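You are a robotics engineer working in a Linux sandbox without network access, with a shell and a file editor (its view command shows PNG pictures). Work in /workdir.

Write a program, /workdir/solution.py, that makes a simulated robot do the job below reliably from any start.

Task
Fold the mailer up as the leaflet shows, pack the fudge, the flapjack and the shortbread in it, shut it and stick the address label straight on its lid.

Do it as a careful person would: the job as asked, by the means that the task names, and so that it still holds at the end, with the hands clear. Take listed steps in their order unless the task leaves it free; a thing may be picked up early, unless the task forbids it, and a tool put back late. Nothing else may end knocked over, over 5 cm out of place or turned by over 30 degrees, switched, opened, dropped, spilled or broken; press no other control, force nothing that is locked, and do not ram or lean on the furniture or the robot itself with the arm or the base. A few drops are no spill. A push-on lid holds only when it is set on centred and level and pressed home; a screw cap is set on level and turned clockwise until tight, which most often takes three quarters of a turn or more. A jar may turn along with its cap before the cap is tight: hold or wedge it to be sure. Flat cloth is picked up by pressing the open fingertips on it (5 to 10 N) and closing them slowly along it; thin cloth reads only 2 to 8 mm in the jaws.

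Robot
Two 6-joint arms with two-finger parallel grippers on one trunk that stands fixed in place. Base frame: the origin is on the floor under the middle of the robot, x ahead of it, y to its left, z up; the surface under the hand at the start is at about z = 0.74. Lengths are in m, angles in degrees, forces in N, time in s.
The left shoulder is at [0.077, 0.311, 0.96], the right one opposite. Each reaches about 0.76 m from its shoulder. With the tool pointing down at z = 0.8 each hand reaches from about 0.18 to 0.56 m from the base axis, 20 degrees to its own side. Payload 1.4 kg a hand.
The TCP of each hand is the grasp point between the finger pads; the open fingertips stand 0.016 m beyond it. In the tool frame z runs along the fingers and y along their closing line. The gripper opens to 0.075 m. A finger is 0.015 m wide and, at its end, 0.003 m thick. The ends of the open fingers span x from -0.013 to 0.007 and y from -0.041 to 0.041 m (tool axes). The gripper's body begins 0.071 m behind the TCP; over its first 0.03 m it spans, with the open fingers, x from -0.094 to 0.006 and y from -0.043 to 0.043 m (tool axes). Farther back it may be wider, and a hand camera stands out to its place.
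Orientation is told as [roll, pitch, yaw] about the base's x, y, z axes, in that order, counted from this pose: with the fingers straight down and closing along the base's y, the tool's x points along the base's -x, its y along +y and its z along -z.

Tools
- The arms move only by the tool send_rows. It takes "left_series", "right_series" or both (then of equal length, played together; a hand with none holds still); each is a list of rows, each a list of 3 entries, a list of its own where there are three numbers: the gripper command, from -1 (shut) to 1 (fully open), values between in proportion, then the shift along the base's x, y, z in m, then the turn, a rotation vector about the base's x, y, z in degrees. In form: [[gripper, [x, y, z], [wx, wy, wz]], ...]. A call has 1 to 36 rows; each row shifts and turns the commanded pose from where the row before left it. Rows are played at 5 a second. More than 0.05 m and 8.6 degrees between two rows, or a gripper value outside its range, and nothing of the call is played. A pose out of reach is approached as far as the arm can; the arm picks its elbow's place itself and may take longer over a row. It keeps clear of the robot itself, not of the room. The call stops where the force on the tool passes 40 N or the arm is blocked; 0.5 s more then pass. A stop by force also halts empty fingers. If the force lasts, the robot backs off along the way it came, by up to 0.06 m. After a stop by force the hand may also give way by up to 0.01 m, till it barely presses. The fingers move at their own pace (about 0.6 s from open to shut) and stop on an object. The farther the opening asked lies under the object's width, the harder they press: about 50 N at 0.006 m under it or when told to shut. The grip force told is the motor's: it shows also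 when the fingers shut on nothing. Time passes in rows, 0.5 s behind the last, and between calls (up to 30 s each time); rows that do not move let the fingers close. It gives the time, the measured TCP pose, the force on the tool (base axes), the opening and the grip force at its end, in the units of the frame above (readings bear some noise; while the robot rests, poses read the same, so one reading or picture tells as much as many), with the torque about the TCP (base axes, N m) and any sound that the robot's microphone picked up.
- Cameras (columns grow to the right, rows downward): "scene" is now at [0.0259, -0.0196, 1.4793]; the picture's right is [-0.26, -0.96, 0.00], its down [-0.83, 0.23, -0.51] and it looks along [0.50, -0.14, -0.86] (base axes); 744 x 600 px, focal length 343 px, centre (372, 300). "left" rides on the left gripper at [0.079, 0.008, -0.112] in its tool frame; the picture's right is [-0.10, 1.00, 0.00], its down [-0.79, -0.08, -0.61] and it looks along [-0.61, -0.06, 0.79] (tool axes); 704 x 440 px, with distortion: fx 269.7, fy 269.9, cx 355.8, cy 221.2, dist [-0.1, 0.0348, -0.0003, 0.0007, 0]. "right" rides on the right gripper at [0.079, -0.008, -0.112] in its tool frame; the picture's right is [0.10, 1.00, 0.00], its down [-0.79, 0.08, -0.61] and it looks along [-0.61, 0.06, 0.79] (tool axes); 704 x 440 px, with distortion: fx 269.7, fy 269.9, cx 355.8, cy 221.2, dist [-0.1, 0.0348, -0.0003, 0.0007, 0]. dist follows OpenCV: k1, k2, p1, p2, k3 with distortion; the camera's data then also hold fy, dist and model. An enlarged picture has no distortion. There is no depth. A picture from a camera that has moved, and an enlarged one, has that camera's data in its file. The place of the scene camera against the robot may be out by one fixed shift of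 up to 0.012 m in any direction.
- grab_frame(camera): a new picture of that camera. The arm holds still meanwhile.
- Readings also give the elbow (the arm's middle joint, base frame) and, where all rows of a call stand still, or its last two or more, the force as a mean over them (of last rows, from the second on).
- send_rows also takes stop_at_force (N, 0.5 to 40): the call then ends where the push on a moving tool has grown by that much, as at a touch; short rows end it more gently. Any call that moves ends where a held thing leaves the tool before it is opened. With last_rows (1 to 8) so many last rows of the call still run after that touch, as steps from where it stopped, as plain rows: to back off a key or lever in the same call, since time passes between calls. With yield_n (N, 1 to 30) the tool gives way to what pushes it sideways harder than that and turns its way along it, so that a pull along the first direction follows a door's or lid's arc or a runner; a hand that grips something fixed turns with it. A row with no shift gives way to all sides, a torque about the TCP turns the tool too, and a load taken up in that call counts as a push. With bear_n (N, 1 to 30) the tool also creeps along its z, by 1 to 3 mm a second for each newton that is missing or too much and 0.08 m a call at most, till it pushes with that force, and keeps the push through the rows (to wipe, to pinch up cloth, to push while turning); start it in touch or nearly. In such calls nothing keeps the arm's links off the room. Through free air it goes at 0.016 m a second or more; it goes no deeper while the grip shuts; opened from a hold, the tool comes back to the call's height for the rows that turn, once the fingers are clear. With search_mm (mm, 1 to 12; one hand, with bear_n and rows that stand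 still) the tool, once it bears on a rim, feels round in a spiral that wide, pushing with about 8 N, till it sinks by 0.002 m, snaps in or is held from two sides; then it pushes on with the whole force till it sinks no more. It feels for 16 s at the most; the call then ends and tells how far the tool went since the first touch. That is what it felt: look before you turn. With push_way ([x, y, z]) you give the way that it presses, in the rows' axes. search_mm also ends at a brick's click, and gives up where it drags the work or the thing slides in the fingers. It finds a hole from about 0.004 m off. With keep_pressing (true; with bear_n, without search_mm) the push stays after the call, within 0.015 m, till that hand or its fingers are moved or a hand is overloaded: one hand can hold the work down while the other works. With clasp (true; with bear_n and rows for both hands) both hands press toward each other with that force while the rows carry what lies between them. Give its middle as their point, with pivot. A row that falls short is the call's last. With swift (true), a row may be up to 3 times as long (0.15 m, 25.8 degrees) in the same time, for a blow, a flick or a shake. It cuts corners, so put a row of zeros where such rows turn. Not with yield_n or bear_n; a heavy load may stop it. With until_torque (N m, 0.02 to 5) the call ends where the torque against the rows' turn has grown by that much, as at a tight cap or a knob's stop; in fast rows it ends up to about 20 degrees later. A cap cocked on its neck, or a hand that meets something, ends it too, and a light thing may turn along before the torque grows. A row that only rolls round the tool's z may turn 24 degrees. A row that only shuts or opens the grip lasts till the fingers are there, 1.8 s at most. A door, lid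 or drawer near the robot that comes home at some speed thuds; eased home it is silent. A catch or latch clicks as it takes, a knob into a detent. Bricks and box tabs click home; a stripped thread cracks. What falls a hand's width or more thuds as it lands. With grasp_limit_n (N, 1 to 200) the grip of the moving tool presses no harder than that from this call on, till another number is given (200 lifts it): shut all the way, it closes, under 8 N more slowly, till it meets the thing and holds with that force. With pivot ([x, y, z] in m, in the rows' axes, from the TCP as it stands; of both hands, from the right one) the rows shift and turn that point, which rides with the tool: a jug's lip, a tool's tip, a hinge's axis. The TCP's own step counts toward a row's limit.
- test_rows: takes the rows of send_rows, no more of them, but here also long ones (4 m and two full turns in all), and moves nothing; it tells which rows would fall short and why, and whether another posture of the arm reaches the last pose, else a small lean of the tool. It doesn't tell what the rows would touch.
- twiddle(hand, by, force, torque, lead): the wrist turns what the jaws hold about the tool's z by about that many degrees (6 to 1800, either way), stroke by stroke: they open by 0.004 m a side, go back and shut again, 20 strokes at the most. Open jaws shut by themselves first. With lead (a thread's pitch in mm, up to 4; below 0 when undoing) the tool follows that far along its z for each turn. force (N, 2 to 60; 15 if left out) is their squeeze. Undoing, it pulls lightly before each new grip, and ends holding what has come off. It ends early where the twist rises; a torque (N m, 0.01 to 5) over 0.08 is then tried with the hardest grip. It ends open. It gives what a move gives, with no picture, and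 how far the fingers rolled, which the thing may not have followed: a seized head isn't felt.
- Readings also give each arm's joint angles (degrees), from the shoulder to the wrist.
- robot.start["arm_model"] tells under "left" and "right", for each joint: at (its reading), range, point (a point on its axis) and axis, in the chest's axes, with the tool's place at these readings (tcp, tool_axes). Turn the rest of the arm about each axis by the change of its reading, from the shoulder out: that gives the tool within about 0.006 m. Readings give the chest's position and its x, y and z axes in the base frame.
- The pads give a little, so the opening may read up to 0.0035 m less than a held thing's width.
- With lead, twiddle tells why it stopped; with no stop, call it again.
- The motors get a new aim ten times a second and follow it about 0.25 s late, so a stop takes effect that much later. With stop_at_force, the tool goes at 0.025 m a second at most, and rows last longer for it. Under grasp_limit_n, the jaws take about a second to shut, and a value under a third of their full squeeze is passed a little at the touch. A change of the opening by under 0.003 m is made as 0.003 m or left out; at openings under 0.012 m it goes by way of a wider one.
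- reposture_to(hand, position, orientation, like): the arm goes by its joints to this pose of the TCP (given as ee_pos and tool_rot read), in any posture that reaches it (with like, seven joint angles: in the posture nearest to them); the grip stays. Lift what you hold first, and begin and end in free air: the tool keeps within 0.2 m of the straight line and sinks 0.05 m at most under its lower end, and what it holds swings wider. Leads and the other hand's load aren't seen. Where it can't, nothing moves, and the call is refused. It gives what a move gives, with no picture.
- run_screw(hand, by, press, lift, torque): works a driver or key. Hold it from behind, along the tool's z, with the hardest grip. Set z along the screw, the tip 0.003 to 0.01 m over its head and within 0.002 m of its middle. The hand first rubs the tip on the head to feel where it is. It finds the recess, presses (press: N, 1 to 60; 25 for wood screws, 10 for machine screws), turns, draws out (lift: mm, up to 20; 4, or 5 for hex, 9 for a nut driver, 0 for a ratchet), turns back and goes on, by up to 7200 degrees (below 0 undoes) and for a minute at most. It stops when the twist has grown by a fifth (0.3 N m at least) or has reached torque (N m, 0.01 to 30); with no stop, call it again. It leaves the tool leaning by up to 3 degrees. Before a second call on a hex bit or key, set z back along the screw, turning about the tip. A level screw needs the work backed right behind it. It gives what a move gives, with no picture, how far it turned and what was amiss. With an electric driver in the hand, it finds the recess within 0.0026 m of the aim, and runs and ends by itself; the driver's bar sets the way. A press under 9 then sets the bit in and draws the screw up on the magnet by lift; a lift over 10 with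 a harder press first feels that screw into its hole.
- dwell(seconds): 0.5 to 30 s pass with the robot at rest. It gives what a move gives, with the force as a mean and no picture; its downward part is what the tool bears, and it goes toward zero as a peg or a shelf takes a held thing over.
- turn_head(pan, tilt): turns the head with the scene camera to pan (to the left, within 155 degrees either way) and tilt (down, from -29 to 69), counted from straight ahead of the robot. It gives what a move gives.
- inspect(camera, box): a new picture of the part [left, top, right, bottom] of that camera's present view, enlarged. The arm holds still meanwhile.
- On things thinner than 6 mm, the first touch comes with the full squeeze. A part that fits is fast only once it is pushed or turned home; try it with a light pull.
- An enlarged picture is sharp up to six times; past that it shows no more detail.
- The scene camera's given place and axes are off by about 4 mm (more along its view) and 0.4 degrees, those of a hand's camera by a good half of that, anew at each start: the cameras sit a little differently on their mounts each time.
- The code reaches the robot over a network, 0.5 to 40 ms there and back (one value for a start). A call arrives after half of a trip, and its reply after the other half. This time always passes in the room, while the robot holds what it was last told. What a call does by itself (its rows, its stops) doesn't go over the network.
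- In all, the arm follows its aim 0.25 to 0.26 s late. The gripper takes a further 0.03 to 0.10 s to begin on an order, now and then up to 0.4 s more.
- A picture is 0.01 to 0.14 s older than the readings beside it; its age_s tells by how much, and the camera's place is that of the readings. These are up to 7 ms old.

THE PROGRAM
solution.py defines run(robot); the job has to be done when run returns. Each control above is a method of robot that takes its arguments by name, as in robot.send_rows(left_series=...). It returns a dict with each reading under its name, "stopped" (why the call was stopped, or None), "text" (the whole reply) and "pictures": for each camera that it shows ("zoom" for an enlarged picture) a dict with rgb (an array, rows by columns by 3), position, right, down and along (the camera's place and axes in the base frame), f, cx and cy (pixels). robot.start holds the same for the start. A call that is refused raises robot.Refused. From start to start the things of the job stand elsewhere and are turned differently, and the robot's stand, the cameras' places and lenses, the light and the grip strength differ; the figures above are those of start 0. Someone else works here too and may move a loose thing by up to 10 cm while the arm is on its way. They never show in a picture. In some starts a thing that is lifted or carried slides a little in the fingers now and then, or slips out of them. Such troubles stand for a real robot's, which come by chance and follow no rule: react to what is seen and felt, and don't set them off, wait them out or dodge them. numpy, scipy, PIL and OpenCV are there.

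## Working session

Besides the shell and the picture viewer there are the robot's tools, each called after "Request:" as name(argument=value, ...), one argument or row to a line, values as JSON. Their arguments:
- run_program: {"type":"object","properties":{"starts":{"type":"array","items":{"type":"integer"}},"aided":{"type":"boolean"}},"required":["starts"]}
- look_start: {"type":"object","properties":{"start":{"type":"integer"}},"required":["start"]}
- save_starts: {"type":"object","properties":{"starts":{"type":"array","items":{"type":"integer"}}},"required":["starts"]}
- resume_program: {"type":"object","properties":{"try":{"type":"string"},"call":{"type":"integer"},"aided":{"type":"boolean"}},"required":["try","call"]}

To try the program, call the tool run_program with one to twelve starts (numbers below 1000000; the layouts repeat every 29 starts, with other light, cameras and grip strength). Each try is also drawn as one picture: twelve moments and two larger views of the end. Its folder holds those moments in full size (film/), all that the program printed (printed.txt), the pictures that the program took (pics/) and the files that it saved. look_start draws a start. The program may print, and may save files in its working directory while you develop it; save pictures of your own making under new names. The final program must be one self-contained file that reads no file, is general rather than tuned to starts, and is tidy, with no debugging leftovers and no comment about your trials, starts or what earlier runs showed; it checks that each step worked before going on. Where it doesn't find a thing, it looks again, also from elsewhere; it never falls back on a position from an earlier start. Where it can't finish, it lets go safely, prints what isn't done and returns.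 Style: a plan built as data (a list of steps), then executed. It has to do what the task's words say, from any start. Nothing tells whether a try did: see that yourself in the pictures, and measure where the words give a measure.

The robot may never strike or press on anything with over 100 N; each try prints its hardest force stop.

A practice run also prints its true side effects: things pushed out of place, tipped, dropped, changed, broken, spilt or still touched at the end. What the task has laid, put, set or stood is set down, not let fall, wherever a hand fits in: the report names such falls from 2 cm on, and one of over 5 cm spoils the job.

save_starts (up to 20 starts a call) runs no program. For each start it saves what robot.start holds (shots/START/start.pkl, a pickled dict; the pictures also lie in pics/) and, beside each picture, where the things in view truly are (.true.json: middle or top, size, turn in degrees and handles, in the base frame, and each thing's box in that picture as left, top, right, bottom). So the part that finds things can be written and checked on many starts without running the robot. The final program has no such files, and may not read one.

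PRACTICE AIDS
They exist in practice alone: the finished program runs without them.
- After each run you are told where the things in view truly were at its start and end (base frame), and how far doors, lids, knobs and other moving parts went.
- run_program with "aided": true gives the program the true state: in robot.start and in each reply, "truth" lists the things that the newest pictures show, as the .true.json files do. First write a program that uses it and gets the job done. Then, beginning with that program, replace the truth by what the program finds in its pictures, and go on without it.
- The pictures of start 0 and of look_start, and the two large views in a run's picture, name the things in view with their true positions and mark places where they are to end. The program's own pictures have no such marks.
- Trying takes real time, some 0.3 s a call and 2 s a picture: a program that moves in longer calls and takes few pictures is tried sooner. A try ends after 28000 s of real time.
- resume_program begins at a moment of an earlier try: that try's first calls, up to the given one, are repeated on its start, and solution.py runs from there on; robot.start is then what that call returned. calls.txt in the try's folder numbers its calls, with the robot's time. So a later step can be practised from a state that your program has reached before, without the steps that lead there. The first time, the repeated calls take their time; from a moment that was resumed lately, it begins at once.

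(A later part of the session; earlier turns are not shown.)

```bash
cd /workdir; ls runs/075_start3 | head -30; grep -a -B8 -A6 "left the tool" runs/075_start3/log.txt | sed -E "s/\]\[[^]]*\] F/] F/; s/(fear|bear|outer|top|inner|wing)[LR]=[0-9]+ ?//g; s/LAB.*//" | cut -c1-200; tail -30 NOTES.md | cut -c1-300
```

```text
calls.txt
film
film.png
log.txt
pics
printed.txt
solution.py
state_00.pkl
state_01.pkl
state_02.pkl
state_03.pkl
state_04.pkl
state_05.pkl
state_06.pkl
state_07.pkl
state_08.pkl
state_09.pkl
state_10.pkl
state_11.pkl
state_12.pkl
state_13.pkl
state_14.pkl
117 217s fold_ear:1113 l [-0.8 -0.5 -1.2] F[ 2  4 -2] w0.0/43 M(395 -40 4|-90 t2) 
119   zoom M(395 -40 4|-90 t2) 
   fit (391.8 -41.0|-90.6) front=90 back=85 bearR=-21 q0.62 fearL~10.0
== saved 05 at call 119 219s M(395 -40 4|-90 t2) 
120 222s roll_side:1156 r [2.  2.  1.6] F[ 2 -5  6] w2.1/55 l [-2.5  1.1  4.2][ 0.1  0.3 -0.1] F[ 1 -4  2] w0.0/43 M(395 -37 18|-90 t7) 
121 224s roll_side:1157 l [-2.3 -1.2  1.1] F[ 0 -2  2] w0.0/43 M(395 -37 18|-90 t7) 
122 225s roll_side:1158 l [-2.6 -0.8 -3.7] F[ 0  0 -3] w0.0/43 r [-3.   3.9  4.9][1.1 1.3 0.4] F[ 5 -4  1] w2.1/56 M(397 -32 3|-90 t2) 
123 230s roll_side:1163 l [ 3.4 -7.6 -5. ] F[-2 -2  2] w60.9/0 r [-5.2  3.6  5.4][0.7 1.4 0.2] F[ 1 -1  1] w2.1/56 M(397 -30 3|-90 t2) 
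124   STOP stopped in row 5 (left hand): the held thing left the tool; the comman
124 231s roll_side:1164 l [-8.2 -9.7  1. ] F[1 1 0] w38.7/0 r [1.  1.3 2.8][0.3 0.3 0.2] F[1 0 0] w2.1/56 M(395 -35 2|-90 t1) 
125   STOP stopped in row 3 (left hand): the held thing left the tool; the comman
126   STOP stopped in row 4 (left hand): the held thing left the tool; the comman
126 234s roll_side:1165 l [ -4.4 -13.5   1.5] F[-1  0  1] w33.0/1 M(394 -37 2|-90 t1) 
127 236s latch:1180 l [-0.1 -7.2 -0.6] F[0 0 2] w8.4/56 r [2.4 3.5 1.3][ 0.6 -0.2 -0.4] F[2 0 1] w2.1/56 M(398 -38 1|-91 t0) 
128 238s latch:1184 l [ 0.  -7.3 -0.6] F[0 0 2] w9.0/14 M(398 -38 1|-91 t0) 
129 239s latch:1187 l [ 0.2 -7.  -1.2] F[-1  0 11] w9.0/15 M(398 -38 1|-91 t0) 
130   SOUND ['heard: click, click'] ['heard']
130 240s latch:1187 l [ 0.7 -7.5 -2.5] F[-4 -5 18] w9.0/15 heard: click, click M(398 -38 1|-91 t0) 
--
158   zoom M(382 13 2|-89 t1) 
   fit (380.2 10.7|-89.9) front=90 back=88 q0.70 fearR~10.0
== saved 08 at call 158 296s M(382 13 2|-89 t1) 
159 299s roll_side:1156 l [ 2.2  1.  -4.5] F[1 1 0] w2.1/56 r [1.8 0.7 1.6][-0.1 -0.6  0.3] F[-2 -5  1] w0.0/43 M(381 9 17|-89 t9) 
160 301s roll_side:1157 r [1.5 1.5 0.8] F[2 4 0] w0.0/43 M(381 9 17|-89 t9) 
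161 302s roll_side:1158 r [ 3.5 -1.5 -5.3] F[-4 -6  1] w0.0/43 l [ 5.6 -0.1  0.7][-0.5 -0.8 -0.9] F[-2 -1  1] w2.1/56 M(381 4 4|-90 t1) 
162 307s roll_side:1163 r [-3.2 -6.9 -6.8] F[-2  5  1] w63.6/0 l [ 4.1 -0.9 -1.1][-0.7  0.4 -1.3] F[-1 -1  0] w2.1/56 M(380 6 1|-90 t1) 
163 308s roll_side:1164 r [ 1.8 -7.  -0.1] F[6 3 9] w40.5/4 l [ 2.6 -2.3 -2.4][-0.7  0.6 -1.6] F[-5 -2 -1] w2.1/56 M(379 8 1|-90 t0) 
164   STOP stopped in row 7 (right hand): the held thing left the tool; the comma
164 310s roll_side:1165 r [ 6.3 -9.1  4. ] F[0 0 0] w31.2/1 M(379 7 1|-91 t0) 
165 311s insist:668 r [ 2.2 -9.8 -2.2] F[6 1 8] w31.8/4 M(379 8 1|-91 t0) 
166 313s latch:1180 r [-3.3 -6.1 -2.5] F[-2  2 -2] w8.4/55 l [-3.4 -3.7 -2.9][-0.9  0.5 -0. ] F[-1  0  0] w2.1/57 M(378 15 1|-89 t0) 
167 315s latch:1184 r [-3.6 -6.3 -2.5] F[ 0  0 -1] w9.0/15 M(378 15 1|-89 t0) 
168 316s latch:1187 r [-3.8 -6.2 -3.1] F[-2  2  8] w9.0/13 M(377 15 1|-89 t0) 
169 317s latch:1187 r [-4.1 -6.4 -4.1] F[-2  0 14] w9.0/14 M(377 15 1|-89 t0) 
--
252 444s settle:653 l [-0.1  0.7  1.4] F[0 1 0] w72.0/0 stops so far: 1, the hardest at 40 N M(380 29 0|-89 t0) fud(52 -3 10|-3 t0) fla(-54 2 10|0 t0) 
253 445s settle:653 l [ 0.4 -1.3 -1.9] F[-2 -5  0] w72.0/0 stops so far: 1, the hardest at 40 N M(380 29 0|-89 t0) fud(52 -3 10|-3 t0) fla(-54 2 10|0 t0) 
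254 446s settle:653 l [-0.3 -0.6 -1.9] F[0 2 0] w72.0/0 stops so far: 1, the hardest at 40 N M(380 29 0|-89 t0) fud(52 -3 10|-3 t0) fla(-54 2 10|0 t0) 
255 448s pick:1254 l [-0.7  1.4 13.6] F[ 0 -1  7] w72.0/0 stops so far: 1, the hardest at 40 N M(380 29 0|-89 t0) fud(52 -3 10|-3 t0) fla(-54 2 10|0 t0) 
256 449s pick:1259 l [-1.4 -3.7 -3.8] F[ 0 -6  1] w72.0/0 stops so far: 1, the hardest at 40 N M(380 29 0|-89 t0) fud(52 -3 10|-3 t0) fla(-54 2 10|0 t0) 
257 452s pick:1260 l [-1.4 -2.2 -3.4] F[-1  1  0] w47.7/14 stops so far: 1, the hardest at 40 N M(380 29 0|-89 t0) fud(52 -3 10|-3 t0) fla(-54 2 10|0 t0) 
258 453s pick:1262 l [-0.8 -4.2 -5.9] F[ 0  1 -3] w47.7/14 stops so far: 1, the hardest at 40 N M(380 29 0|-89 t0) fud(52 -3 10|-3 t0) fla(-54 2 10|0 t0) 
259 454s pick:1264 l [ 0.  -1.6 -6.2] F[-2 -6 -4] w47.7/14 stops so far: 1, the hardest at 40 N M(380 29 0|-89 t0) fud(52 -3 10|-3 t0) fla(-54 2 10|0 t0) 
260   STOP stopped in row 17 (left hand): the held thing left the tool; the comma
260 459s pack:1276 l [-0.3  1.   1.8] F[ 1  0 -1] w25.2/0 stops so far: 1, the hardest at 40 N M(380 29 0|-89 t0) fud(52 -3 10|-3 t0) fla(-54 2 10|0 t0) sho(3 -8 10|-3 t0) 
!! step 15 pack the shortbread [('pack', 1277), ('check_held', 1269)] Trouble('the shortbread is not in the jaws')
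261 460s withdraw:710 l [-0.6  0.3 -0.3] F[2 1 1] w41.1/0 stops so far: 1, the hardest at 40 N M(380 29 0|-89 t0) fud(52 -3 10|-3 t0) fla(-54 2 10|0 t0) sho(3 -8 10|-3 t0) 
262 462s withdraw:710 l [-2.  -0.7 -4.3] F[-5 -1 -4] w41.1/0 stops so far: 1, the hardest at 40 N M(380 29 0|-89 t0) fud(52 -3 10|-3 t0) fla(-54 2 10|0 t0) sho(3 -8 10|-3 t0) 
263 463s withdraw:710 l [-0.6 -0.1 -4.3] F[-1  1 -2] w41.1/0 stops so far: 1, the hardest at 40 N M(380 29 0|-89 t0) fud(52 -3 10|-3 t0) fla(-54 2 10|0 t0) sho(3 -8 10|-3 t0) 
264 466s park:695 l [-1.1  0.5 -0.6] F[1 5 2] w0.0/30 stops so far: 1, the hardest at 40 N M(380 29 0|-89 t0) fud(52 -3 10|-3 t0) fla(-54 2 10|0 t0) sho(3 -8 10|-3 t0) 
```

```bash
cd /workdir; ./mk; python3 mock.py 0 22 | cut -c1-200; cat src/a_arm.py src/b_vis.py src/c_rig.py src/d_job.py > solution.py; cp solution.py final_v2.py; python3 -c "import solution"
```

```text
0 516s ('left', 40, 22) 6; grip('right', 70, 13, 25); 02 y-72; 04 y-72; 05 y-72; 08 y0; 11 y-52
22 519s ('right', 40, 10) 8; grip('right', 70, 13, 25); 02 y-72; 04 y-72; 05 y-72; 08 y0; 11 y-52; CAM-fud
```

Request:
run_program(
  starts=[261,262,263,264,265,266,267,268,269,270,271,272],
)

```text
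start 261: the program ran to its end; ended at 680 s after 398 calls; force stops 0; side effects: none; picture: runs/117_start261/film.png
truly, at the start (base frame, m): mailer middle [0.452, -0.091, 0.741], turned -61.0 degrees; fudge middle [0.386, 0.269, 0.756], turned -99.0 degrees; mailer inside top [0.456, -0.089, 0.743], turned -61.0 degrees; flapjack middle [0.472, 0.259, 0.756], turned -96.0 degrees; shortbread middle [0.559, 0.25, 0.756], turned -93.0 degrees; address label middle [0.478, -0.478, 0.815], turned -63.0 degrees; orange t-shirt middle [0.421, 0.461, 0.751], its own corners (two of the hem, then the upper outer ends) [[0.54, 0.485, 0.753], [0.538, 0.42, 0.749], [0.452, 0.391, 0.749], [0.453, 0.534, 0.751]], the middle of its top edge [0.546, 0.464, 0.748], 27% lying open; label feeder middle [0.511, -0.46, 0.777], turned -63.0 degrees; mailer right front ear middle [0.43, -0.244, 0.741], turned to -0.0 degrees (shut 90.0, open 0.0); home bakes board middle [0.472, 0.259, 0.744], turned -96.0 degrees; mailer front wall middle [0.369, -0.138, 0.741], turned to 0.0 degrees (shut 90.0, open 0.0); mailer right inner wall middle [0.554, -0.272, 0.741], turned to 0.0 degrees (shut 90.0, open 0.0); mailer right wall top middle [0.536, -0.24, 0.741], turned to 0.0 degrees (shut 90.0, open 0.0); mailer right outer wall middle [0.517, -0.207, 0.741], turned to 0.0 degrees (shut 90.0, open 0.0)
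truly, at the end (base frame, m): mailer middle [0.447, -0.038, 0.741], turned -91.0 degrees; mailer inside top [0.451, -0.038, 0.743], turned -91.0 degrees; shortbread middle [0.452, -0.037, 0.751], turned -1.0 degrees; address label middle [0.443, -0.062, 0.81], turned -90.0 degrees; orange t-shirt middle [0.421, 0.461, 0.751], its own corners (two of the hem, then the upper outer ends) [[0.54, 0.485, 0.753], [0.538, 0.42, 0.749], [0.452, 0.391, 0.749], [0.453, 0.534, 0.751]], the middle of its top edge [0.546, 0.464, 0.748], 27% lying open; home bakes board middle [0.472, 0.259, 0.744], turned -96.0 degrees; label feeder middle [0.511, -0.46, 0.777], turned -63.0 degrees; mailer right wall top middle [0.446, -0.133, 0.811], turned to 83.3 degrees (shut 90.0, open 0.0); mailer right front ear middle [0.412, -0.133, 0.775], turned to 89.6 degrees (shut 90.0, open 0.0); mailer right outer wall middle [0.446, -0.136, 0.776], turned to 89.7 degrees (shut 90.0, open 0.0); mailer right inner wall middle [0.446, -0.13, 0.777], turned to 97.0 degrees (shut 90.0, open 0.0); mailer right lid wing middle [0.447, -0.126, 0.782], turned to 88.1 degrees (shut 90.0, open 0.0); mailer left wall top middle [0.449, 0.057, 0.811], turned to 88.4 degrees (shut 90.0, open 0.0); mailer left front ear middle [0.414, 0.058, 0.775], turned to 89.5 degrees (shut 90.0, open 0.0); mailer left outer wall middle [0.449, 0.061, 0.776], turned to 89.6 degrees (shut 90.0, open 0.0); mailer left inner wall middle [0.449, 0.054, 0.777], turned to 91.8 degrees (shut 90.0, open 0.0)
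truly, parts that move: mailer right front ear turns from 90 (shut) to 0 (open) degrees: -0 at the start, -0 to 142.9 on the way, 89.6 at the end; mailer front wall turns from 90 (shut) to 0 (open) degrees: 0 at the start, -37.6 to 97.3 on the way, 89.2 at the end; mailer right inner wall turns from 90 (shut) to 0 (open) degrees: 0 at the start, -0.1 to 110 on the way, 97 at the end; mailer right wall top turns from 90 (shut) to 0 (open) degrees: 0 at the start, -0.1 to 99.2 on the way, 83.3 at the end; mailer right outer wall turns from 90 (shut) to 0 (open) degrees: 0 at the start, -2.3 to 90.4 on the way, 89.7 at the end; mailer left inner wall turns from 90 (shut) to 0 (open) degrees: 0 at the start, 0 to 109.5 on the way, 91.8 at the end; mailer left wall top turns from 90 (shut) to 0 (open) degrees: 0 at the start, 0 to 99.2 on the way, 88.4 at the end; mailer left outer wall turns from 90 (shut) to 0 (open) degrees: 0 at the start, -1.6 to 90.3 on the way, 89.6 at the end
The label lies 1.4 degrees off straight.
The mailer is folded, packed, shut and labelled.

start 262: the program ran to its end; ended at 688 s after 402 calls; force stops 0; side effects: none; picture: runs/117_start262/film.png
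truly, at the start (base frame, m): mailer middle [0.474, 0.014, 0.741], turned -123.0 degrees; fudge middle [0.406, 0.292, 0.756], turned -75.0 degrees; mailer inside top [0.477, 0.012, 0.743], turned -123.0 degrees; flapjack middle [0.488, 0.319, 0.756], turned -72.0 degrees; shortbread middle [0.571, 0.347, 0.756], turned -69.0 degrees; address label middle [0.451, -0.29, 0.815], turned -111.0 degrees; mailer right front ear middle [0.327, -0.036, 0.741], turned to -0.0 degrees (shut 90.0, open 0.0); mailer right wall top middle [0.38, -0.129, 0.741], turned to 0.0 degrees (shut 90.0, open 0.0); mailer right inner wall middle [0.36, -0.16, 0.741], turned to 0.0 degrees (shut 90.0, open 0.0); mailer right outer wall middle [0.401, -0.097, 0.741], turned to 0.0 degrees (shut 90.0, open 0.0); mailer front wall middle [0.394, 0.067, 0.741], turned to 0.0 degrees (shut 90.0, open 0.0); home bakes board middle [0.488, 0.319, 0.744], turned -72.0 degrees; mailer right back ear middle [0.486, -0.14, 0.741], turned to 0.0 degrees (shut 90.0, open 0.0); mailer left front ear middle [0.462, 0.168, 0.741], turned to -0.0 degrees (shut 90.0, open 0.0); mailer back wall middle [0.554, -0.039, 0.741], turned to -0.0 degrees (shut 90.0, open 0.0); label feeder middle [0.486, -0.304, 0.777], turned -111.0 degrees
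truly, at the end (base frame, m): mailer middle [0.452, -0.04, 0.741], turned -92.0 degrees; shortbread middle [0.456, -0.038, 0.751], turned -3.0 degrees; address label middle [0.453, -0.062, 0.81], turned -93.0 degrees; label feeder middle [0.486, -0.304, 0.777], turned -111.0 degrees; home bakes board middle [0.481, 0.332, 0.744], turned -77.0 degrees; mailer right wall top middle [0.449, -0.135, 0.811], turned to 84.7 degrees (shut 90.0, open 0.0); mailer right front ear middle [0.415, -0.134, 0.775], turned to 89.6 degrees (shut 90.0, open 0.0); orange t-shirt middle [0.421, 0.561, 0.751], its own corners (two of the hem, then the upper outer ends) [[0.54, 0.585, 0.753], [0.538, 0.52, 0.749], [0.452, 0.491, 0.749], [0.453, 0.634, 0.751]], the middle of its top edge [0.546, 0.564, 0.748], 27% lying open; mailer right outer wall middle [0.449, -0.139, 0.776], turned to 89.7 degrees (shut 90.0, open 0.0); mailer right inner wall middle [0.449, -0.132, 0.777], turned to 95.6 degrees (shut 90.0, open 0.0); mailer right lid wing middle [0.45, -0.128, 0.782], turned to 88.1 degrees (shut 90.0, open 0.0); mailer left wall top middle [0.455, 0.055, 0.811], turned to 86.5 degrees (shut 90.0, open 0.0); mailer left front ear middle [0.421, 0.056, 0.775], turned to 89.5 degrees (shut 90.0, open 0.0); mailer left outer wall middle [0.455, 0.058, 0.776], turned to 89.7 degrees (shut 90.0, open 0.0); mailer left inner wall middle [0.455, 0.052, 0.777], turned to 93.8 degrees (shut 90.0, open 0.0); mailer left lid wing middle [0.456, 0.047, 0.782], turned to 88.2 degrees (shut 90.0, open 0.0)
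truly, parts that move: mailer right front ear turns from 90 (shut) to 0 (open) degrees: -0 at the start, -0 to 142.2 on the way, 89.6 at the end; mailer right wall top turns from 90 (shut) to 0 (open) degrees: 0 at the start, -3.2 to 99.5 on the way, 84.7 at the end; mailer right inner wall turns from 90 (shut) to 0 (open) degrees: 0 at the start, -2.8 to 111.6 on the way, 95.6 at the end; mailer right outer wall turns from 90 (shut) to 0 (open) degrees: 0 at the start, -6.7 to 90.4 on the way, 89.7 at the end; mailer front wall turns from 90 (shut) to 0 (open) degrees: 0 at the start, -36.6 to 91.9 on the way, 89.3 at the end; mailer right back ear turns from 90 (shut) to 0 (open) degrees: 0 at the start, -24.7 to 161.9 on the way, 89.6 at the end; mailer left front ear turns from 90 (shut) to 0 (open) degrees: -0 at the start, -0 to 141.5 on the way, 89.5 at the end; mailer back wall turns from 90 (shut) to 0 (open) degrees: -0 at the start, -0.1 to 152.6 on the way, 91.1 at the end
The label lies 1.7 degrees off straight.
The mailer is folded, packed, shut and labelled.

start 263: the program ran to its end; ended at 723 s after 424 calls; force stops 2, the hardest at 40 N; side effects: none; picture: runs/117_start263/film.png
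truly, at the start (base frame, m): mailer middle [0.441, -0.147, 0.741], turned -88.0 degrees; fudge middle [0.406, 0.218, 0.756], turned -101.0 degrees; mailer inside top [0.445, -0.147, 0.743], turned -88.0 degrees; flapjack middle [0.493, 0.206, 0.756], turned -98.0 degrees; shortbread middle [0.579, 0.194, 0.756], turned -95.0 degrees; address label middle [0.461, -0.51, 0.815], turned -57.0 degrees; mailer front wall middle [0.346, -0.15, 0.741], turned to 0.0 degrees (shut 90.0, open 0.0); mailer right front ear middle [0.351, -0.273, 0.741], turned to -0.0 degrees (shut 90.0, open 0.0); mailer left front ear middle [0.342, -0.028, 0.741], turned to -0.0 degrees (shut 90.0, open 0.0); orange t-shirt middle [0.42, 0.411, 0.751], its own corners (two of the hem, then the upper outer ends) [[0.54, 0.435, 0.753], [0.538, 0.37, 0.749], [0.452, 0.341, 0.749], [0.453, 0.484, 0.751]], the middle of its top edge [0.546, 0.414, 0.748], 27% lying open; mailer right outer wall middle [0.446, -0.28, 0.741], turned to 0.0 degrees (shut 90.0, open 0.0); mailer left outer wall middle [0.437, -0.014, 0.741], turned to 0.0 degrees (shut 90.0, open 0.0); mailer right wall top middle [0.447, -0.318, 0.741], turned to 0.0 degrees (shut 90.0, open 0.0); mailer back wall middle [0.537, -0.144, 0.741], turned to -0.0 degrees (shut 90.0, open 0.0); mailer left wall top middle [0.435, 0.024, 0.741], turned to 0.0 degrees (shut 90.0, open 0.0); mailer right inner wall middle [0.449, -0.355, 0.741], turned to 0.0 degrees (shut 90.0, open 0.0)
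truly, at the end (base frame, m): mailer middle [0.437, -0.018, 0.741], turned -90.0 degrees; mailer inside top [0.441, -0.018, 0.743], turned -90.0 degrees; shortbread middle [0.444, -0.018, 0.751], turned -1.0 degrees; address label middle [0.432, -0.04, 0.81], turned -89.0 degrees; orange t-shirt middle [0.42, 0.411, 0.751], its own corners (two of the hem, then the upper outer ends) [[0.54, 0.435, 0.753], [0.538, 0.37, 0.749], [0.452, 0.341, 0.749], [0.453, 0.484, 0.751]], the middle of its top edge [0.546, 0.414, 0.748], 27% lying open; label feeder middle [0.493, -0.49, 0.777], turned -57.0 degrees; mailer right wall top middle [0.436, -0.113, 0.811], turned to 84.5 degrees (shut 90.0, open 0.0); mailer right front ear middle [0.402, -0.113, 0.775], turned to 89.6 degrees (shut 90.0, open 0.0); mailer right outer wall middle [0.436, -0.117, 0.776], turned to 89.7 degrees (shut 90.0, open 0.0); mailer right inner wall middle [0.436, -0.11, 0.777], turned to 95.9 degrees (shut 90.0, open 0.0); mailer right lid wing middle [0.437, -0.106, 0.782], turned to 88.2 degrees (shut 90.0, open 0.0); home bakes board middle [0.493, 0.206, 0.744], turned -98.0 degrees; mailer left wall top middle [0.437, 0.077, 0.811], turned to 83.1 degrees (shut 90.0, open 0.0); mailer left front ear middle [0.403, 0.077, 0.775], turned to 89.5 degrees (shut 90.0, open 0.0); mailer left outer wall middle [0.437, 0.08, 0.776], turned to 89.6 degrees (shut 90.0, open 0.0); mailer left inner wall middle [0.437, 0.073, 0.777], turned to 96.3 degrees (shut 90.0, open 0.0)
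truly, parts that move: mailer front wall turns from 90 (shut) to 0 (open) degrees: 0 at the start, -35.6 to 91.2 on the way, 89.2 at the end; mailer right front ear turns from 90 (shut) to 0 (open) degrees: -0 at the start, -0.2 to 144.7 on the way, 89.6 at the end; mailer left front ear turns from 90 (shut) to 0 (open) degrees: -0 at the start, -0.1 to 135.9 on the way, 89.5 at the end; mailer right outer wall turns from 90 (shut) to 0 (open) degrees: 0 at the start, -2 to 90.4 on the way, 89.7 at the end; mailer left outer wall turns from 90 (shut) to 0 (open) degrees: 0 at the start, -1.7 to 90.3 on the way, 89.6 at the end; mailer right wall top turns from 90 (shut) to 0 (open) degrees: 0 at the start, -0.2 to 99.3 on the way, 84.5 at the end; mailer back wall turns from 90 (shut) to 0 (open) degrees: -0 at the start, -0.4 to 150.8 on the way, 91.1 at the end; mailer left wall top turns from 90 (shut) to 0 (open) degrees: 0 at the start, -0.1 to 99.2 on the way, 83.1 at the end
Trying to draw the mailer near: the arm was stopped: stopped in row 11 (right hand): the force on the tool passed its limit at 40 N (the readings are from after the stop); the commanded pose is now the measured one.
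Trying to draw the mailer near: the arm was stopped: stopped in row 12 (right hand): the force on the tool passed its limit at 40 N (the readings are from after the stop); the commanded pose is now the measured one.
The label lies 0.8 degrees off straight.
The mailer is folded, packed, shut and labelled.

start 264: the program ran to its end; ended at 698 s after 414 calls; force stops 0; side effects: none; picture: runs/117_start264/film.png
truly, at the start (base frame, m): mailer middle [0.343, -0.025, 0.741], turned -63.0 degrees; fudge middle [0.314, 0.377, 0.756], turned -116.0 degrees; mailer inside top [0.346, -0.023, 0.743], turned -63.0 degrees; flapjack middle [0.394, 0.344, 0.756], turned -113.0 degrees; shortbread middle [0.475, 0.311, 0.756], turned -110.0 degrees; address label middle [0.383, -0.383, 0.815], turned -89.0 degrees; mailer front wall middle [0.257, -0.068, 0.741], turned to 0.0 degrees (shut 90.0, open 0.0); mailer left inner wall middle [0.249, 0.161, 0.741], turned to 0.0 degrees (shut 90.0, open 0.0); mailer left back ear middle [0.372, 0.127, 0.741], turned to 0.0 degrees (shut 90.0, open 0.0); mailer left wall top middle [0.266, 0.128, 0.741], turned to 0.0 degrees (shut 90.0, open 0.0); mailer right front ear middle [0.313, -0.177, 0.741], turned to -0.0 degrees (shut 90.0, open 0.0); mailer left front ear middle [0.203, 0.042, 0.741], turned to -0.0 degrees (shut 90.0, open 0.0); mailer left outer wall middle [0.283, 0.094, 0.741], turned to 0.0 degrees (shut 90.0, open 0.0); home bakes board middle [0.394, 0.344, 0.744], turned -113.0 degrees; mailer left lid wing middle [0.463, 0.162, 0.741], turned to 0.0 degrees (shut 90.0, open 0.0); mailer right outer wall middle [0.402, -0.143, 0.741], turned to 0.0 degrees (shut 90.0, open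 0.0)
truly, at the end (base frame, m): mailer middle [0.442, -0.031, 0.741], turned -90.0 degrees; shortbread middle [0.442, -0.034, 0.751], turned 178.0 degrees; address label middle [0.442, -0.053, 0.81], turned -90.0 degrees; label feeder middle [0.421, -0.382, 0.777], turned -89.0 degrees; home bakes board middle [0.395, 0.344, 0.744], turned -113.0 degrees; orange t-shirt middle [0.321, 0.561, 0.751], its own corners (two of the hem, then the upper outer ends) [[0.44, 0.585, 0.753], [0.438, 0.52, 0.749], [0.352, 0.491, 0.749], [0.353, 0.634, 0.751]], the middle of its top edge [0.446, 0.564, 0.748], 27% lying open; mailer right wall top middle [0.442, -0.126, 0.811], turned to 84.9 degrees (shut 90.0, open 0.0); mailer right front ear middle [0.407, -0.126, 0.775], turned to 89.6 degrees (shut 90.0, open 0.0); mailer right outer wall middle [0.442, -0.13, 0.776], turned to 89.7 degrees (shut 90.0, open 0.0); mailer right inner wall middle [0.442, -0.123, 0.777], turned to 95.4 degrees (shut 90.0, open 0.0); mailer right lid wing middle [0.443, -0.119, 0.782], turned to 88.1 degrees (shut 90.0, open 0.0); mailer left wall top middle [0.443, 0.064, 0.811], turned to 82.1 degrees (shut 90.0, open 0.0); mailer left front ear middle [0.409, 0.064, 0.775], turned to 89.6 degrees (shut 90.0, open 0.0); mailer left outer wall middle [0.443, 0.067, 0.776], turned to 89.7 degrees (shut 90.0, open 0.0); mailer front wall middle [0.381, -0.031, 0.776], turned to 89.3 degrees (shut 90.0, open 0.0); mailer left inner wall middle [0.443, 0.06, 0.777], turned to 97.3 degrees (shut 90.0, open 0.0)
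truly, parts that move: mailer front wall turns from 90 (shut) to 0 (open) degrees: 0 at the start, -38.4 to 91.4 on the way, 89.3 at the end; mailer left inner wall turns from 90 (shut) to 0 (open) degrees: 0 at the start, 0 to 108.5 on the way, 97.3 at the end; mailer left back ear turns from 90 (shut) to 0 (open) degrees: 0 at the start, -48.8 to 160.6 on the way, 89.6 at the end; mailer left wall top turns from 90 (shut) to 0 (open) degrees: 0 at the start, 0 to 99.2 on the way, 82.1 at the end; mailer right front ear turns from 90 (shut) to 0 (open) degrees: -0 at the start, -0 to 146.7 on the way, 89.6 at the end; mailer left front ear turns from 90 (shut) to 0 (open) degrees: -0 at the start, -0 to 139.9 on the way, 89.6 at the end; mailer left outer wall turns from 90 (shut) to 0 (open) degrees: 0 at the start, -2.4 to 90.4 on the way, 89.7 at the end; mailer left lid wing turns from 90 (shut) to 0 (open) degrees: 0 at the start, 0 to 91.5 on the way, 89.1 at the end
Trying to pack the fudge: the fudge is not firmly in the jaws.
The label lies 0.0 degrees off straight.
The mailer is folded, packed, shut and labelled.

start 265: the program ran to its end; ended at 672 s after 389 calls; force stops 0; side effects: none; picture: runs/117_start265/film.png
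truly, at the start (base frame, m): mailer middle [0.44, -0.002, 0.741], turned -61.0 degrees; fudge middle [0.502, 0.286, 0.756], turned -84.0 degrees; mailer inside top [0.443, 0.0, 0.743], turned -61.0 degrees; flapjack middle [0.588, 0.3, 0.756], turned -81.0 degrees; shortbread middle [0.674, 0.313, 0.756], turned -78.0 degrees; address label middle [0.478, -0.372, 0.815], turned -72.0 degrees; mailer front wall middle [0.356, -0.048, 0.741], turned to 0.0 degrees (shut 90.0, open 0.0); mailer right front ear middle [0.417, -0.155, 0.741], turned to -0.0 degrees (shut 90.0, open 0.0); mailer left inner wall middle [0.338, 0.18, 0.741], turned to 0.0 degrees (shut 90.0, open 0.0); mailer left front ear middle [0.297, 0.059, 0.741], turned to -0.0 degrees (shut 90.0, open 0.0); mailer left wall top middle [0.356, 0.148, 0.741], turned to 0.0 degrees (shut 90.0, open 0.0); mailer right outer wall middle [0.505, -0.118, 0.741], turned to 0.0 degrees (shut 90.0, open 0.0); mailer left outer wall middle [0.375, 0.114, 0.741], turned to 0.0 degrees (shut 90.0, open 0.0); mailer left back ear middle [0.463, 0.151, 0.741], turned to 0.0 degrees (shut 90.0, open 0.0); mailer right wall top middle [0.523, -0.151, 0.741], turned to 0.0 degrees (shut 90.0, open 0.0); mailer right inner wall middle [0.541, -0.183, 0.741], turned to 0.0 degrees (shut 90.0, open 0.0)
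truly, at the end (base frame, m): mailer middle [0.454, -0.03, 0.741], turned -91.0 degrees; shortbread middle [0.457, -0.034, 0.751], turned -2.0 degrees; address label middle [0.454, -0.053, 0.81], turned -91.0 degrees; orange t-shirt middle [0.42, 0.511, 0.751], its own corners (two of the hem, then the upper outer ends) [[0.54, 0.535, 0.753], [0.538, 0.47, 0.749], [0.452, 0.441, 0.749], [0.453, 0.584, 0.751]], the middle of its top edge [0.545, 0.514, 0.748], 27% lying open; label feeder middle [0.514, -0.36, 0.777], turned -72.0 degrees; mailer right wall top middle [0.452, -0.125, 0.811], turned to 86.9 degrees (shut 90.0, open 0.0); mailer right front ear middle [0.418, -0.125, 0.775], turned to 89.5 degrees (shut 90.0, open 0.0); mailer right outer wall middle [0.452, -0.129, 0.776], turned to 89.6 degrees (shut 90.0, open 0.0); mailer right inner wall middle [0.452, -0.122, 0.777], turned to 93.4 degrees (shut 90.0, open 0.0); mailer right lid wing middle [0.453, -0.118, 0.782], turned to 88.2 degrees (shut 90.0, open 0.0); mailer left wall top middle [0.455, 0.065, 0.81], turned to 93.0 degrees (shut 90.0, open 0.0); mailer left front ear middle [0.421, 0.066, 0.775], turned to 89.5 degrees (shut 90.0, open 0.0); home bakes board middle [0.588, 0.3, 0.744], turned -81.0 degrees; mailer left outer wall middle [0.456, 0.068, 0.776], turned to 89.6 degrees (shut 90.0, open 0.0); mailer left inner wall middle [0.455, 0.061, 0.776], turned to 86.7 degrees (shut 90.0, open 0.0); mailer left lid wing middle [0.456, 0.057, 0.782], turned to 88.8 degrees (shut 90.0, open 0.0)
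truly, parts that move: mailer front wall turns from 90 (shut) to 0 (open) degrees: 0 at the start, -37.6 to 91.1 on the way, 89.3 at the end; mailer right front ear turns from 90 (shut) to 0 (open) degrees: -0 at the start, -0 to 143.4 on the way, 89.5 at the end; mailer left inner wall turns from 90 (shut) to 0 (open) degrees: 0 at the start, 0 to 110.3 on the way, 86.7 at the end; mailer left front ear turns from 90 (shut) to 0 (open) degrees: -0 at the start, -0 to 136.9 on the way, 89.5 at the end; mailer left wall top turns from 90 (shut) to 0 (open) degrees: 0 at the start, 0 to 99.3 on the way, 93 at the end; mailer right outer wall turns from 90 (shut) to 0 (open) degrees: 0 at the start, -1.8 to 90.4 on the way, 89.6 at the end; mailer left outer wall turns from 90 (shut) to 0 (open) degrees: 0 at the start, -1.3 to 90.4 on the way, 89.6 at the end; mailer left back ear turns from 90 (shut) to 0 (open) degrees: 0 at the start, -49.7 to 161.7 on the way, 89.6 at the end
The label lies 0.1 degrees off straight.
The mailer is folded, packed, shut and labelled.

start 266: the program ran to its end; ended at 683 s after 401 calls; force stops 1, the hardest at 40 N; side effects: none; picture: runs/117_start266/film.png
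truly, at the start (base frame, m): mailer middle [0.383, -0.176, 0.741], turned -106.0 degrees; fudge middle [0.341, 0.196, 0.756], turned -85.0 degrees; mailer inside top [0.387, -0.177, 0.743], turned -106.0 degrees; flapjack middle [0.428, 0.209, 0.756], turned -82.0 degrees; shortbread middle [0.514, 0.221, 0.756], turned -79.0 degrees; address label middle [0.402, -0.502, 0.815], turned -90.0 degrees; mailer front wall middle [0.291, -0.15, 0.741], turned to 0.0 degrees (shut 90.0, open 0.0); mailer left front ear middle [0.326, -0.032, 0.741], turned to -0.0 degrees (shut 90.0, open 0.0); mailer right front ear middle [0.258, -0.268, 0.741], turned to -0.0 degrees (shut 90.0, open 0.0); mailer right outer wall middle [0.347, -0.304, 0.741], turned to 0.0 degrees (shut 90.0, open 0.0); mailer left inner wall middle [0.44, 0.024, 0.741], turned to 0.0 degrees (shut 90.0, open 0.0); mailer back wall middle [0.476, -0.203, 0.741], turned to -0.0 degrees (shut 90.0, open 0.0); mailer left wall top middle [0.43, -0.012, 0.741], turned to 0.0 degrees (shut 90.0, open 0.0); mailer left outer wall middle [0.42, -0.048, 0.741], turned to 0.0 degrees (shut 90.0, open 0.0); mailer right wall top middle [0.336, -0.34, 0.741], turned to 0.0 degrees (shut 90.0, open 0.0); home bakes board middle [0.428, 0.209, 0.744], turned -82.0 degrees
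truly, at the end (base frame, m): mailer middle [0.44, -0.036, 0.741], turned -94.0 degrees; shortbread middle [0.442, -0.038, 0.751], turned -5.0 degrees; address label middle [0.433, -0.057, 0.81], turned -95.0 degrees; orange t-shirt middle [0.32, 0.411, 0.751], its own corners (two of the hem, then the upper outer ends) [[0.44, 0.435, 0.753], [0.438, 0.37, 0.749], [0.352, 0.341, 0.749], [0.353, 0.484, 0.751]], the middle of its top edge [0.446, 0.414, 0.748], 27% lying open; label feeder middle [0.44, -0.503, 0.777], turned -90.0 degrees; home bakes board middle [0.428, 0.209, 0.744], turned -82.0 degrees; mailer right wall top middle [0.433, -0.131, 0.811], turned to 87.1 degrees (shut 90.0, open 0.0); mailer right front ear middle [0.399, -0.129, 0.775], turned to 89.5 degrees (shut 90.0, open 0.0); mailer right outer wall middle [0.433, -0.135, 0.776], turned to 89.6 degrees (shut 90.0, open 0.0); mailer right inner wall middle [0.434, -0.128, 0.777], turned to 93.3 degrees (shut 90.0, open 0.0); mailer right lid wing middle [0.435, -0.124, 0.782], turned to 88.1 degrees (shut 90.0, open 0.0); mailer left wall top middle [0.447, 0.059, 0.811], turned to 85.5 degrees (shut 90.0, open 0.0); mailer left front ear middle [0.413, 0.061, 0.775], turned to 89.5 degrees (shut 90.0, open 0.0); mailer left outer wall middle [0.447, 0.062, 0.776], turned to 89.6 degrees (shut 90.0, open 0.0); mailer left inner wall middle [0.447, 0.055, 0.777], turned to 93.9 degrees (shut 90.0, open 0.0); mailer left lid wing middle [0.447, 0.051, 0.782], turned to 89.1 degrees (shut 90.0, open 0.0)
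truly, parts that move: mailer front wall turns from 90 (shut) to 0 (open) degrees: 0 at the start, -40.2 to 92 on the way, 89.2 at the end; mailer left front ear turns from 90 (shut) to 0 (open) degrees: -0 at the start, -0 to 141.1 on the way, 89.5 at the end; mailer right front ear turns from 90 (shut) to 0 (open) degrees: -0 at the start, -0 to 145.3 on the way, 89.5 at the end; mailer right outer wall turns from 90 (shut) to 0 (open) degrees: 0 at the start, -2.5 to 90.4 on the way, 89.6 at the end; mailer left inner wall turns from 90 (shut) to 0 (open) degrees: 0 at the start, 0 to 104 on the way, 93.9 at the end; mailer back wall turns from 90 (shut) to 0 (open) degrees: -0 at the start, -0.2 to 150.9 on the way, 91.1 at the end; mailer left wall top turns from 90 (shut) to 0 (open) degrees: 0 at the start, -0.1 to 99.5 on the way, 85.5 at the end; mailer left outer wall turns from 90 (shut) to 0 (open) degrees: 0 at the start, -2 to 90.4 on the way, 89.6 at the end
Trying to draw the mailer near: the arm was stopped: stopped in row 7 (right hand): the force on the tool passed its limit at 40 N (the readings are from after the stop); the commanded pose is now the measured one.
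The label lies 0.4 degrees off straight.
The mailer is folded, packed, shut and labelled.

start 267: the program ran to its end; ended at 660 s after 385 calls; force stops 0; side effects: none; picture: runs/117_start267/film.png
truly, at the start (base frame, m): mailer middle [0.367, -0.017, 0.741], turned -59.0 degrees; fudge middle [0.294, 0.298, 0.756], turned -96.0 degrees; mailer inside top [0.371, -0.015, 0.743], turned -59.0 degrees; flapjack middle [0.381, 0.294, 0.756], turned -93.0 degrees; shortbread middle [0.468, 0.29, 0.756], turned -90.0 degrees; address label middle [0.362, -0.362, 0.815], turned -74.0 degrees; mailer front wall middle [0.285, -0.066, 0.741], turned to 0.0 degrees (shut 90.0, open 0.0); mailer right front ear middle [0.349, -0.171, 0.741], turned to -0.0 degrees (shut 90.0, open 0.0); home bakes board middle [0.381, 0.294, 0.744], turned -93.0 degrees; mailer left inner wall middle [0.26, 0.161, 0.741], turned to 0.0 degrees (shut 90.0, open 0.0); mailer left wall top middle [0.279, 0.129, 0.741], turned to 0.0 degrees (shut 90.0, open 0.0); mailer right outer wall middle [0.436, -0.131, 0.741], turned to 0.0 degrees (shut 90.0, open 0.0); mailer left back ear middle [0.385, 0.137, 0.741], turned to 0.0 degrees (shut 90.0, open 0.0); mailer left outer wall middle [0.298, 0.097, 0.741], turned to 0.0 degrees (shut 90.0, open 0.0); mailer right wall top middle [0.455, -0.163, 0.741], turned to 0.0 degrees (shut 90.0, open 0.0); mailer left lid wing middle [0.472, 0.178, 0.741], turned to 0.0 degrees (shut 90.0, open 0.0)
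truly, at the end (base frame, m): mailer middle [0.452, -0.023, 0.741], turned -91.0 degrees; mailer inside top [0.456, -0.023, 0.743], turned -91.0 degrees; shortbread middle [0.459, -0.026, 0.751], turned -2.0 degrees; address label middle [0.45, -0.043, 0.81], turned -89.0 degrees; label feeder middle [0.398, -0.351, 0.777], turned -74.0 degrees; home bakes board middle [0.381, 0.295, 0.744], turned -92.0 degrees; orange t-shirt middle [0.32, 0.511, 0.751], its own corners (two of the hem, then the upper outer ends) [[0.44, 0.535, 0.753], [0.438, 0.47, 0.749], [0.352, 0.441, 0.749], [0.353, 0.584, 0.751]], the middle of its top edge [0.445, 0.514, 0.748], 27% lying open; mailer right wall top middle [0.451, -0.118, 0.811], turned to 89.5 degrees (shut 90.0, open 0.0); mailer right front ear middle [0.417, -0.118, 0.775], turned to 89.5 degrees (shut 90.0, open 0.0); mailer right outer wall middle [0.451, -0.122, 0.776], turned to 89.6 degrees (shut 90.0, open 0.0); mailer right inner wall middle [0.451, -0.115, 0.777], turned to 90.9 degrees (shut 90.0, open 0.0); mailer right lid wing middle [0.452, -0.111, 0.782], turned to 88.1 degrees (shut 90.0, open 0.0); mailer left wall top middle [0.453, 0.072, 0.811], turned to 86.1 degrees (shut 90.0, open 0.0); mailer left front ear middle [0.419, 0.072, 0.775], turned to 89.5 degrees (shut 90.0, open 0.0); mailer left outer wall middle [0.453, 0.075, 0.776], turned to 89.6 degrees (shut 90.0, open 0.0); mailer left inner wall middle [0.453, 0.068, 0.777], turned to 93.7 degrees (shut 90.0, open 0.0)
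truly, parts that move: mailer front wall turns from 90 (shut) to 0 (open) degrees: 0 at the start, -36.6 to 92.8 on the way, 89.3 at the end; mailer right front ear turns from 90 (shut) to 0 (open) degrees: -0 at the start, -0 to 142.9 on the way, 89.5 at the end; mailer left inner wall turns from 90 (shut) to 0 (open) degrees: 0 at the start, -0.1 to 109.2 on the way, 93.7 at the end; mailer left wall top turns from 90 (shut) to 0 (open) degrees: 0 at the start, -0.3 to 99.2 on the way, 86.1 at the end; mailer right outer wall turns from 90 (shut) to 0 (open) degrees: 0 at the start, -1.5 to 90.3 on the way, 89.6 at the end; mailer left back ear turns from 90 (shut) to 0 (open) degrees: 0 at the start, -51.1 to 159.1 on the way, 89.6 at the end; mailer left outer wall turns from 90 (shut) to 0 (open) degrees: 0 at the start, -1.4 to 90.3 on the way, 89.6 at the end; mailer right wall top turns from 90 (shut) to 0 (open) degrees: 0 at the start, -0.1 to 99.1 on the way, 89.5 at the end
The label lies 1.9 degrees off straight.
The mailer is folded, packed, shut and labelled.

start 268: the program ran to its end; ended at 736 s after 440 calls; force stops 0; side effects: none; picture: runs/117_start268/film.png
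truly, at the start (base frame, m): mailer middle [0.361, -0.134, 0.741], turned -96.0 degrees; fudge middle [0.312, 0.199, 0.756], turned -107.0 degrees; mailer inside top [0.365, -0.134, 0.743], turned -96.0 degrees; flapjack middle [0.396, 0.178, 0.756], turned -104.0 degrees; shortbread middle [0.481, 0.157, 0.756], turned -101.0 degrees; address label middle [0.389, -0.547, 0.815], turned -72.0 degrees; mailer right outer wall middle [0.347, -0.266, 0.741], turned to 0.0 degrees (shut 90.0, open 0.0); mailer left inner wall middle [0.383, 0.073, 0.741], turned to 0.0 degrees (shut 90.0, open 0.0); mailer right front ear middle [0.254, -0.246, 0.741], turned to -0.0 degrees (shut 90.0, open 0.0); mailer left wall top middle [0.379, 0.036, 0.741], turned to 0.0 degrees (shut 90.0, open 0.0); mailer right wall top middle [0.343, -0.304, 0.741], turned to 0.0 degrees (shut 90.0, open 0.0); home bakes board middle [0.396, 0.178, 0.744], turned -104.0 degrees; mailer front wall middle [0.266, -0.124, 0.741], turned to 0.0 degrees (shut 90.0, open 0.0); mailer left front ear middle [0.28, -0.002, 0.741], turned to -0.0 degrees (shut 90.0, open 0.0); mailer right back ear middle [0.442, -0.266, 0.741], turned to 0.0 degrees (shut 90.0, open 0.0); mailer left outer wall middle [0.375, -0.002, 0.741], turned to 0.0 degrees (shut 90.0, open 0.0)
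truly, at the end (base frame, m): mailer middle [0.438, -0.031, 0.741], turned -92.0 degrees; fudge middle [0.44, -0.086, 0.751], turned -1.0 degrees; shortbread middle [0.442, -0.031, 0.751], turned -3.0 degrees; address label middle [0.439, -0.052, 0.81], turned -92.0 degrees; orange t-shirt middle [0.32, 0.411, 0.751], its own corners (two of the hem, then the upper outer ends) [[0.44, 0.435, 0.753], [0.438, 0.37, 0.749], [0.352, 0.341, 0.749], [0.353, 0.484, 0.751]], the middle of its top edge [0.446, 0.414, 0.748], 27% lying open; label feeder middle [0.425, -0.536, 0.777], turned -72.0 degrees; home bakes board middle [0.398, 0.18, 0.744], turned -103.0 degrees; mailer right wall top middle [0.435, -0.127, 0.811], turned to 85.6 degrees (shut 90.0, open 0.0); mailer right front ear middle [0.4, -0.125, 0.775], turned to 89.6 degrees (shut 90.0, open 0.0); mailer right outer wall middle [0.435, -0.13, 0.776], turned to 89.7 degrees (shut 90.0, open 0.0); mailer right inner wall middle [0.435, -0.123, 0.777], turned to 94.7 degrees (shut 90.0, open 0.0); mailer right lid wing middle [0.436, -0.119, 0.782], turned to 88.1 degrees (shut 90.0, open 0.0); mailer right back ear middle [0.468, -0.128, 0.774], turned to 89.6 degrees (shut 90.0, open 0.0); mailer left wall top middle [0.441, 0.064, 0.811], turned to 83.6 degrees (shut 90.0, open 0.0); mailer left front ear middle [0.407, 0.065, 0.775], turned to 89.6 degrees (shut 90.0, open 0.0); mailer left outer wall middle [0.441, 0.067, 0.776], turned to 89.7 degrees (shut 90.0, open 0.0)
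truly, parts that move: mailer right outer wall turns from 90 (shut) to 0 (open) degrees: 0 at the start, -2.4 to 90.4 on the way, 89.7 at the end; mailer left inner wall turns from 90 (shut) to 0 (open) degrees: 0 at the start, -0.1 to 109.7 on the way, 96.3 at the end; mailer right front ear turns from 90 (shut) to 0 (open) degrees: -0 at the start, -0 to 143.9 on the way, 89.6 at the end; mailer left wall top turns from 90 (shut) to 0 (open) degrees: 0 at the start, -0.1 to 99 on the way, 83.6 at the end; mailer right wall top turns from 90 (shut) to 0 (open) degrees: 0 at the start, -0.1 to 99.4 on the way, 85.6 at the end; mailer front wall turns from 90 (shut) to 0 (open) degrees: 0 at the start, -38.3 to 92.2 on the way, 89.3 at the end; mailer left front ear turns from 90 (shut) to 0 (open) degrees: -0 at the start, -0 to 144 on the way, 89.6 at the end; mailer right back ear turns from 90 (shut) to 0 (open) degrees: 0 at the start, -19.1 to 160.3 on the way, 89.6 at the end
Trying to pack the shortbread: the shortbread is not firmly in the jaws.
Trying to pack the shortbread: the shortbread is not firmly in the jaws.
The label lies 0.6 degrees off straight.
The mailer is folded, packed, shut and labelled.

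start 269: the program ran to its end; ended at 695 s after 409 calls; force stops 0; side effects: none; picture: runs/117_start269/film.png
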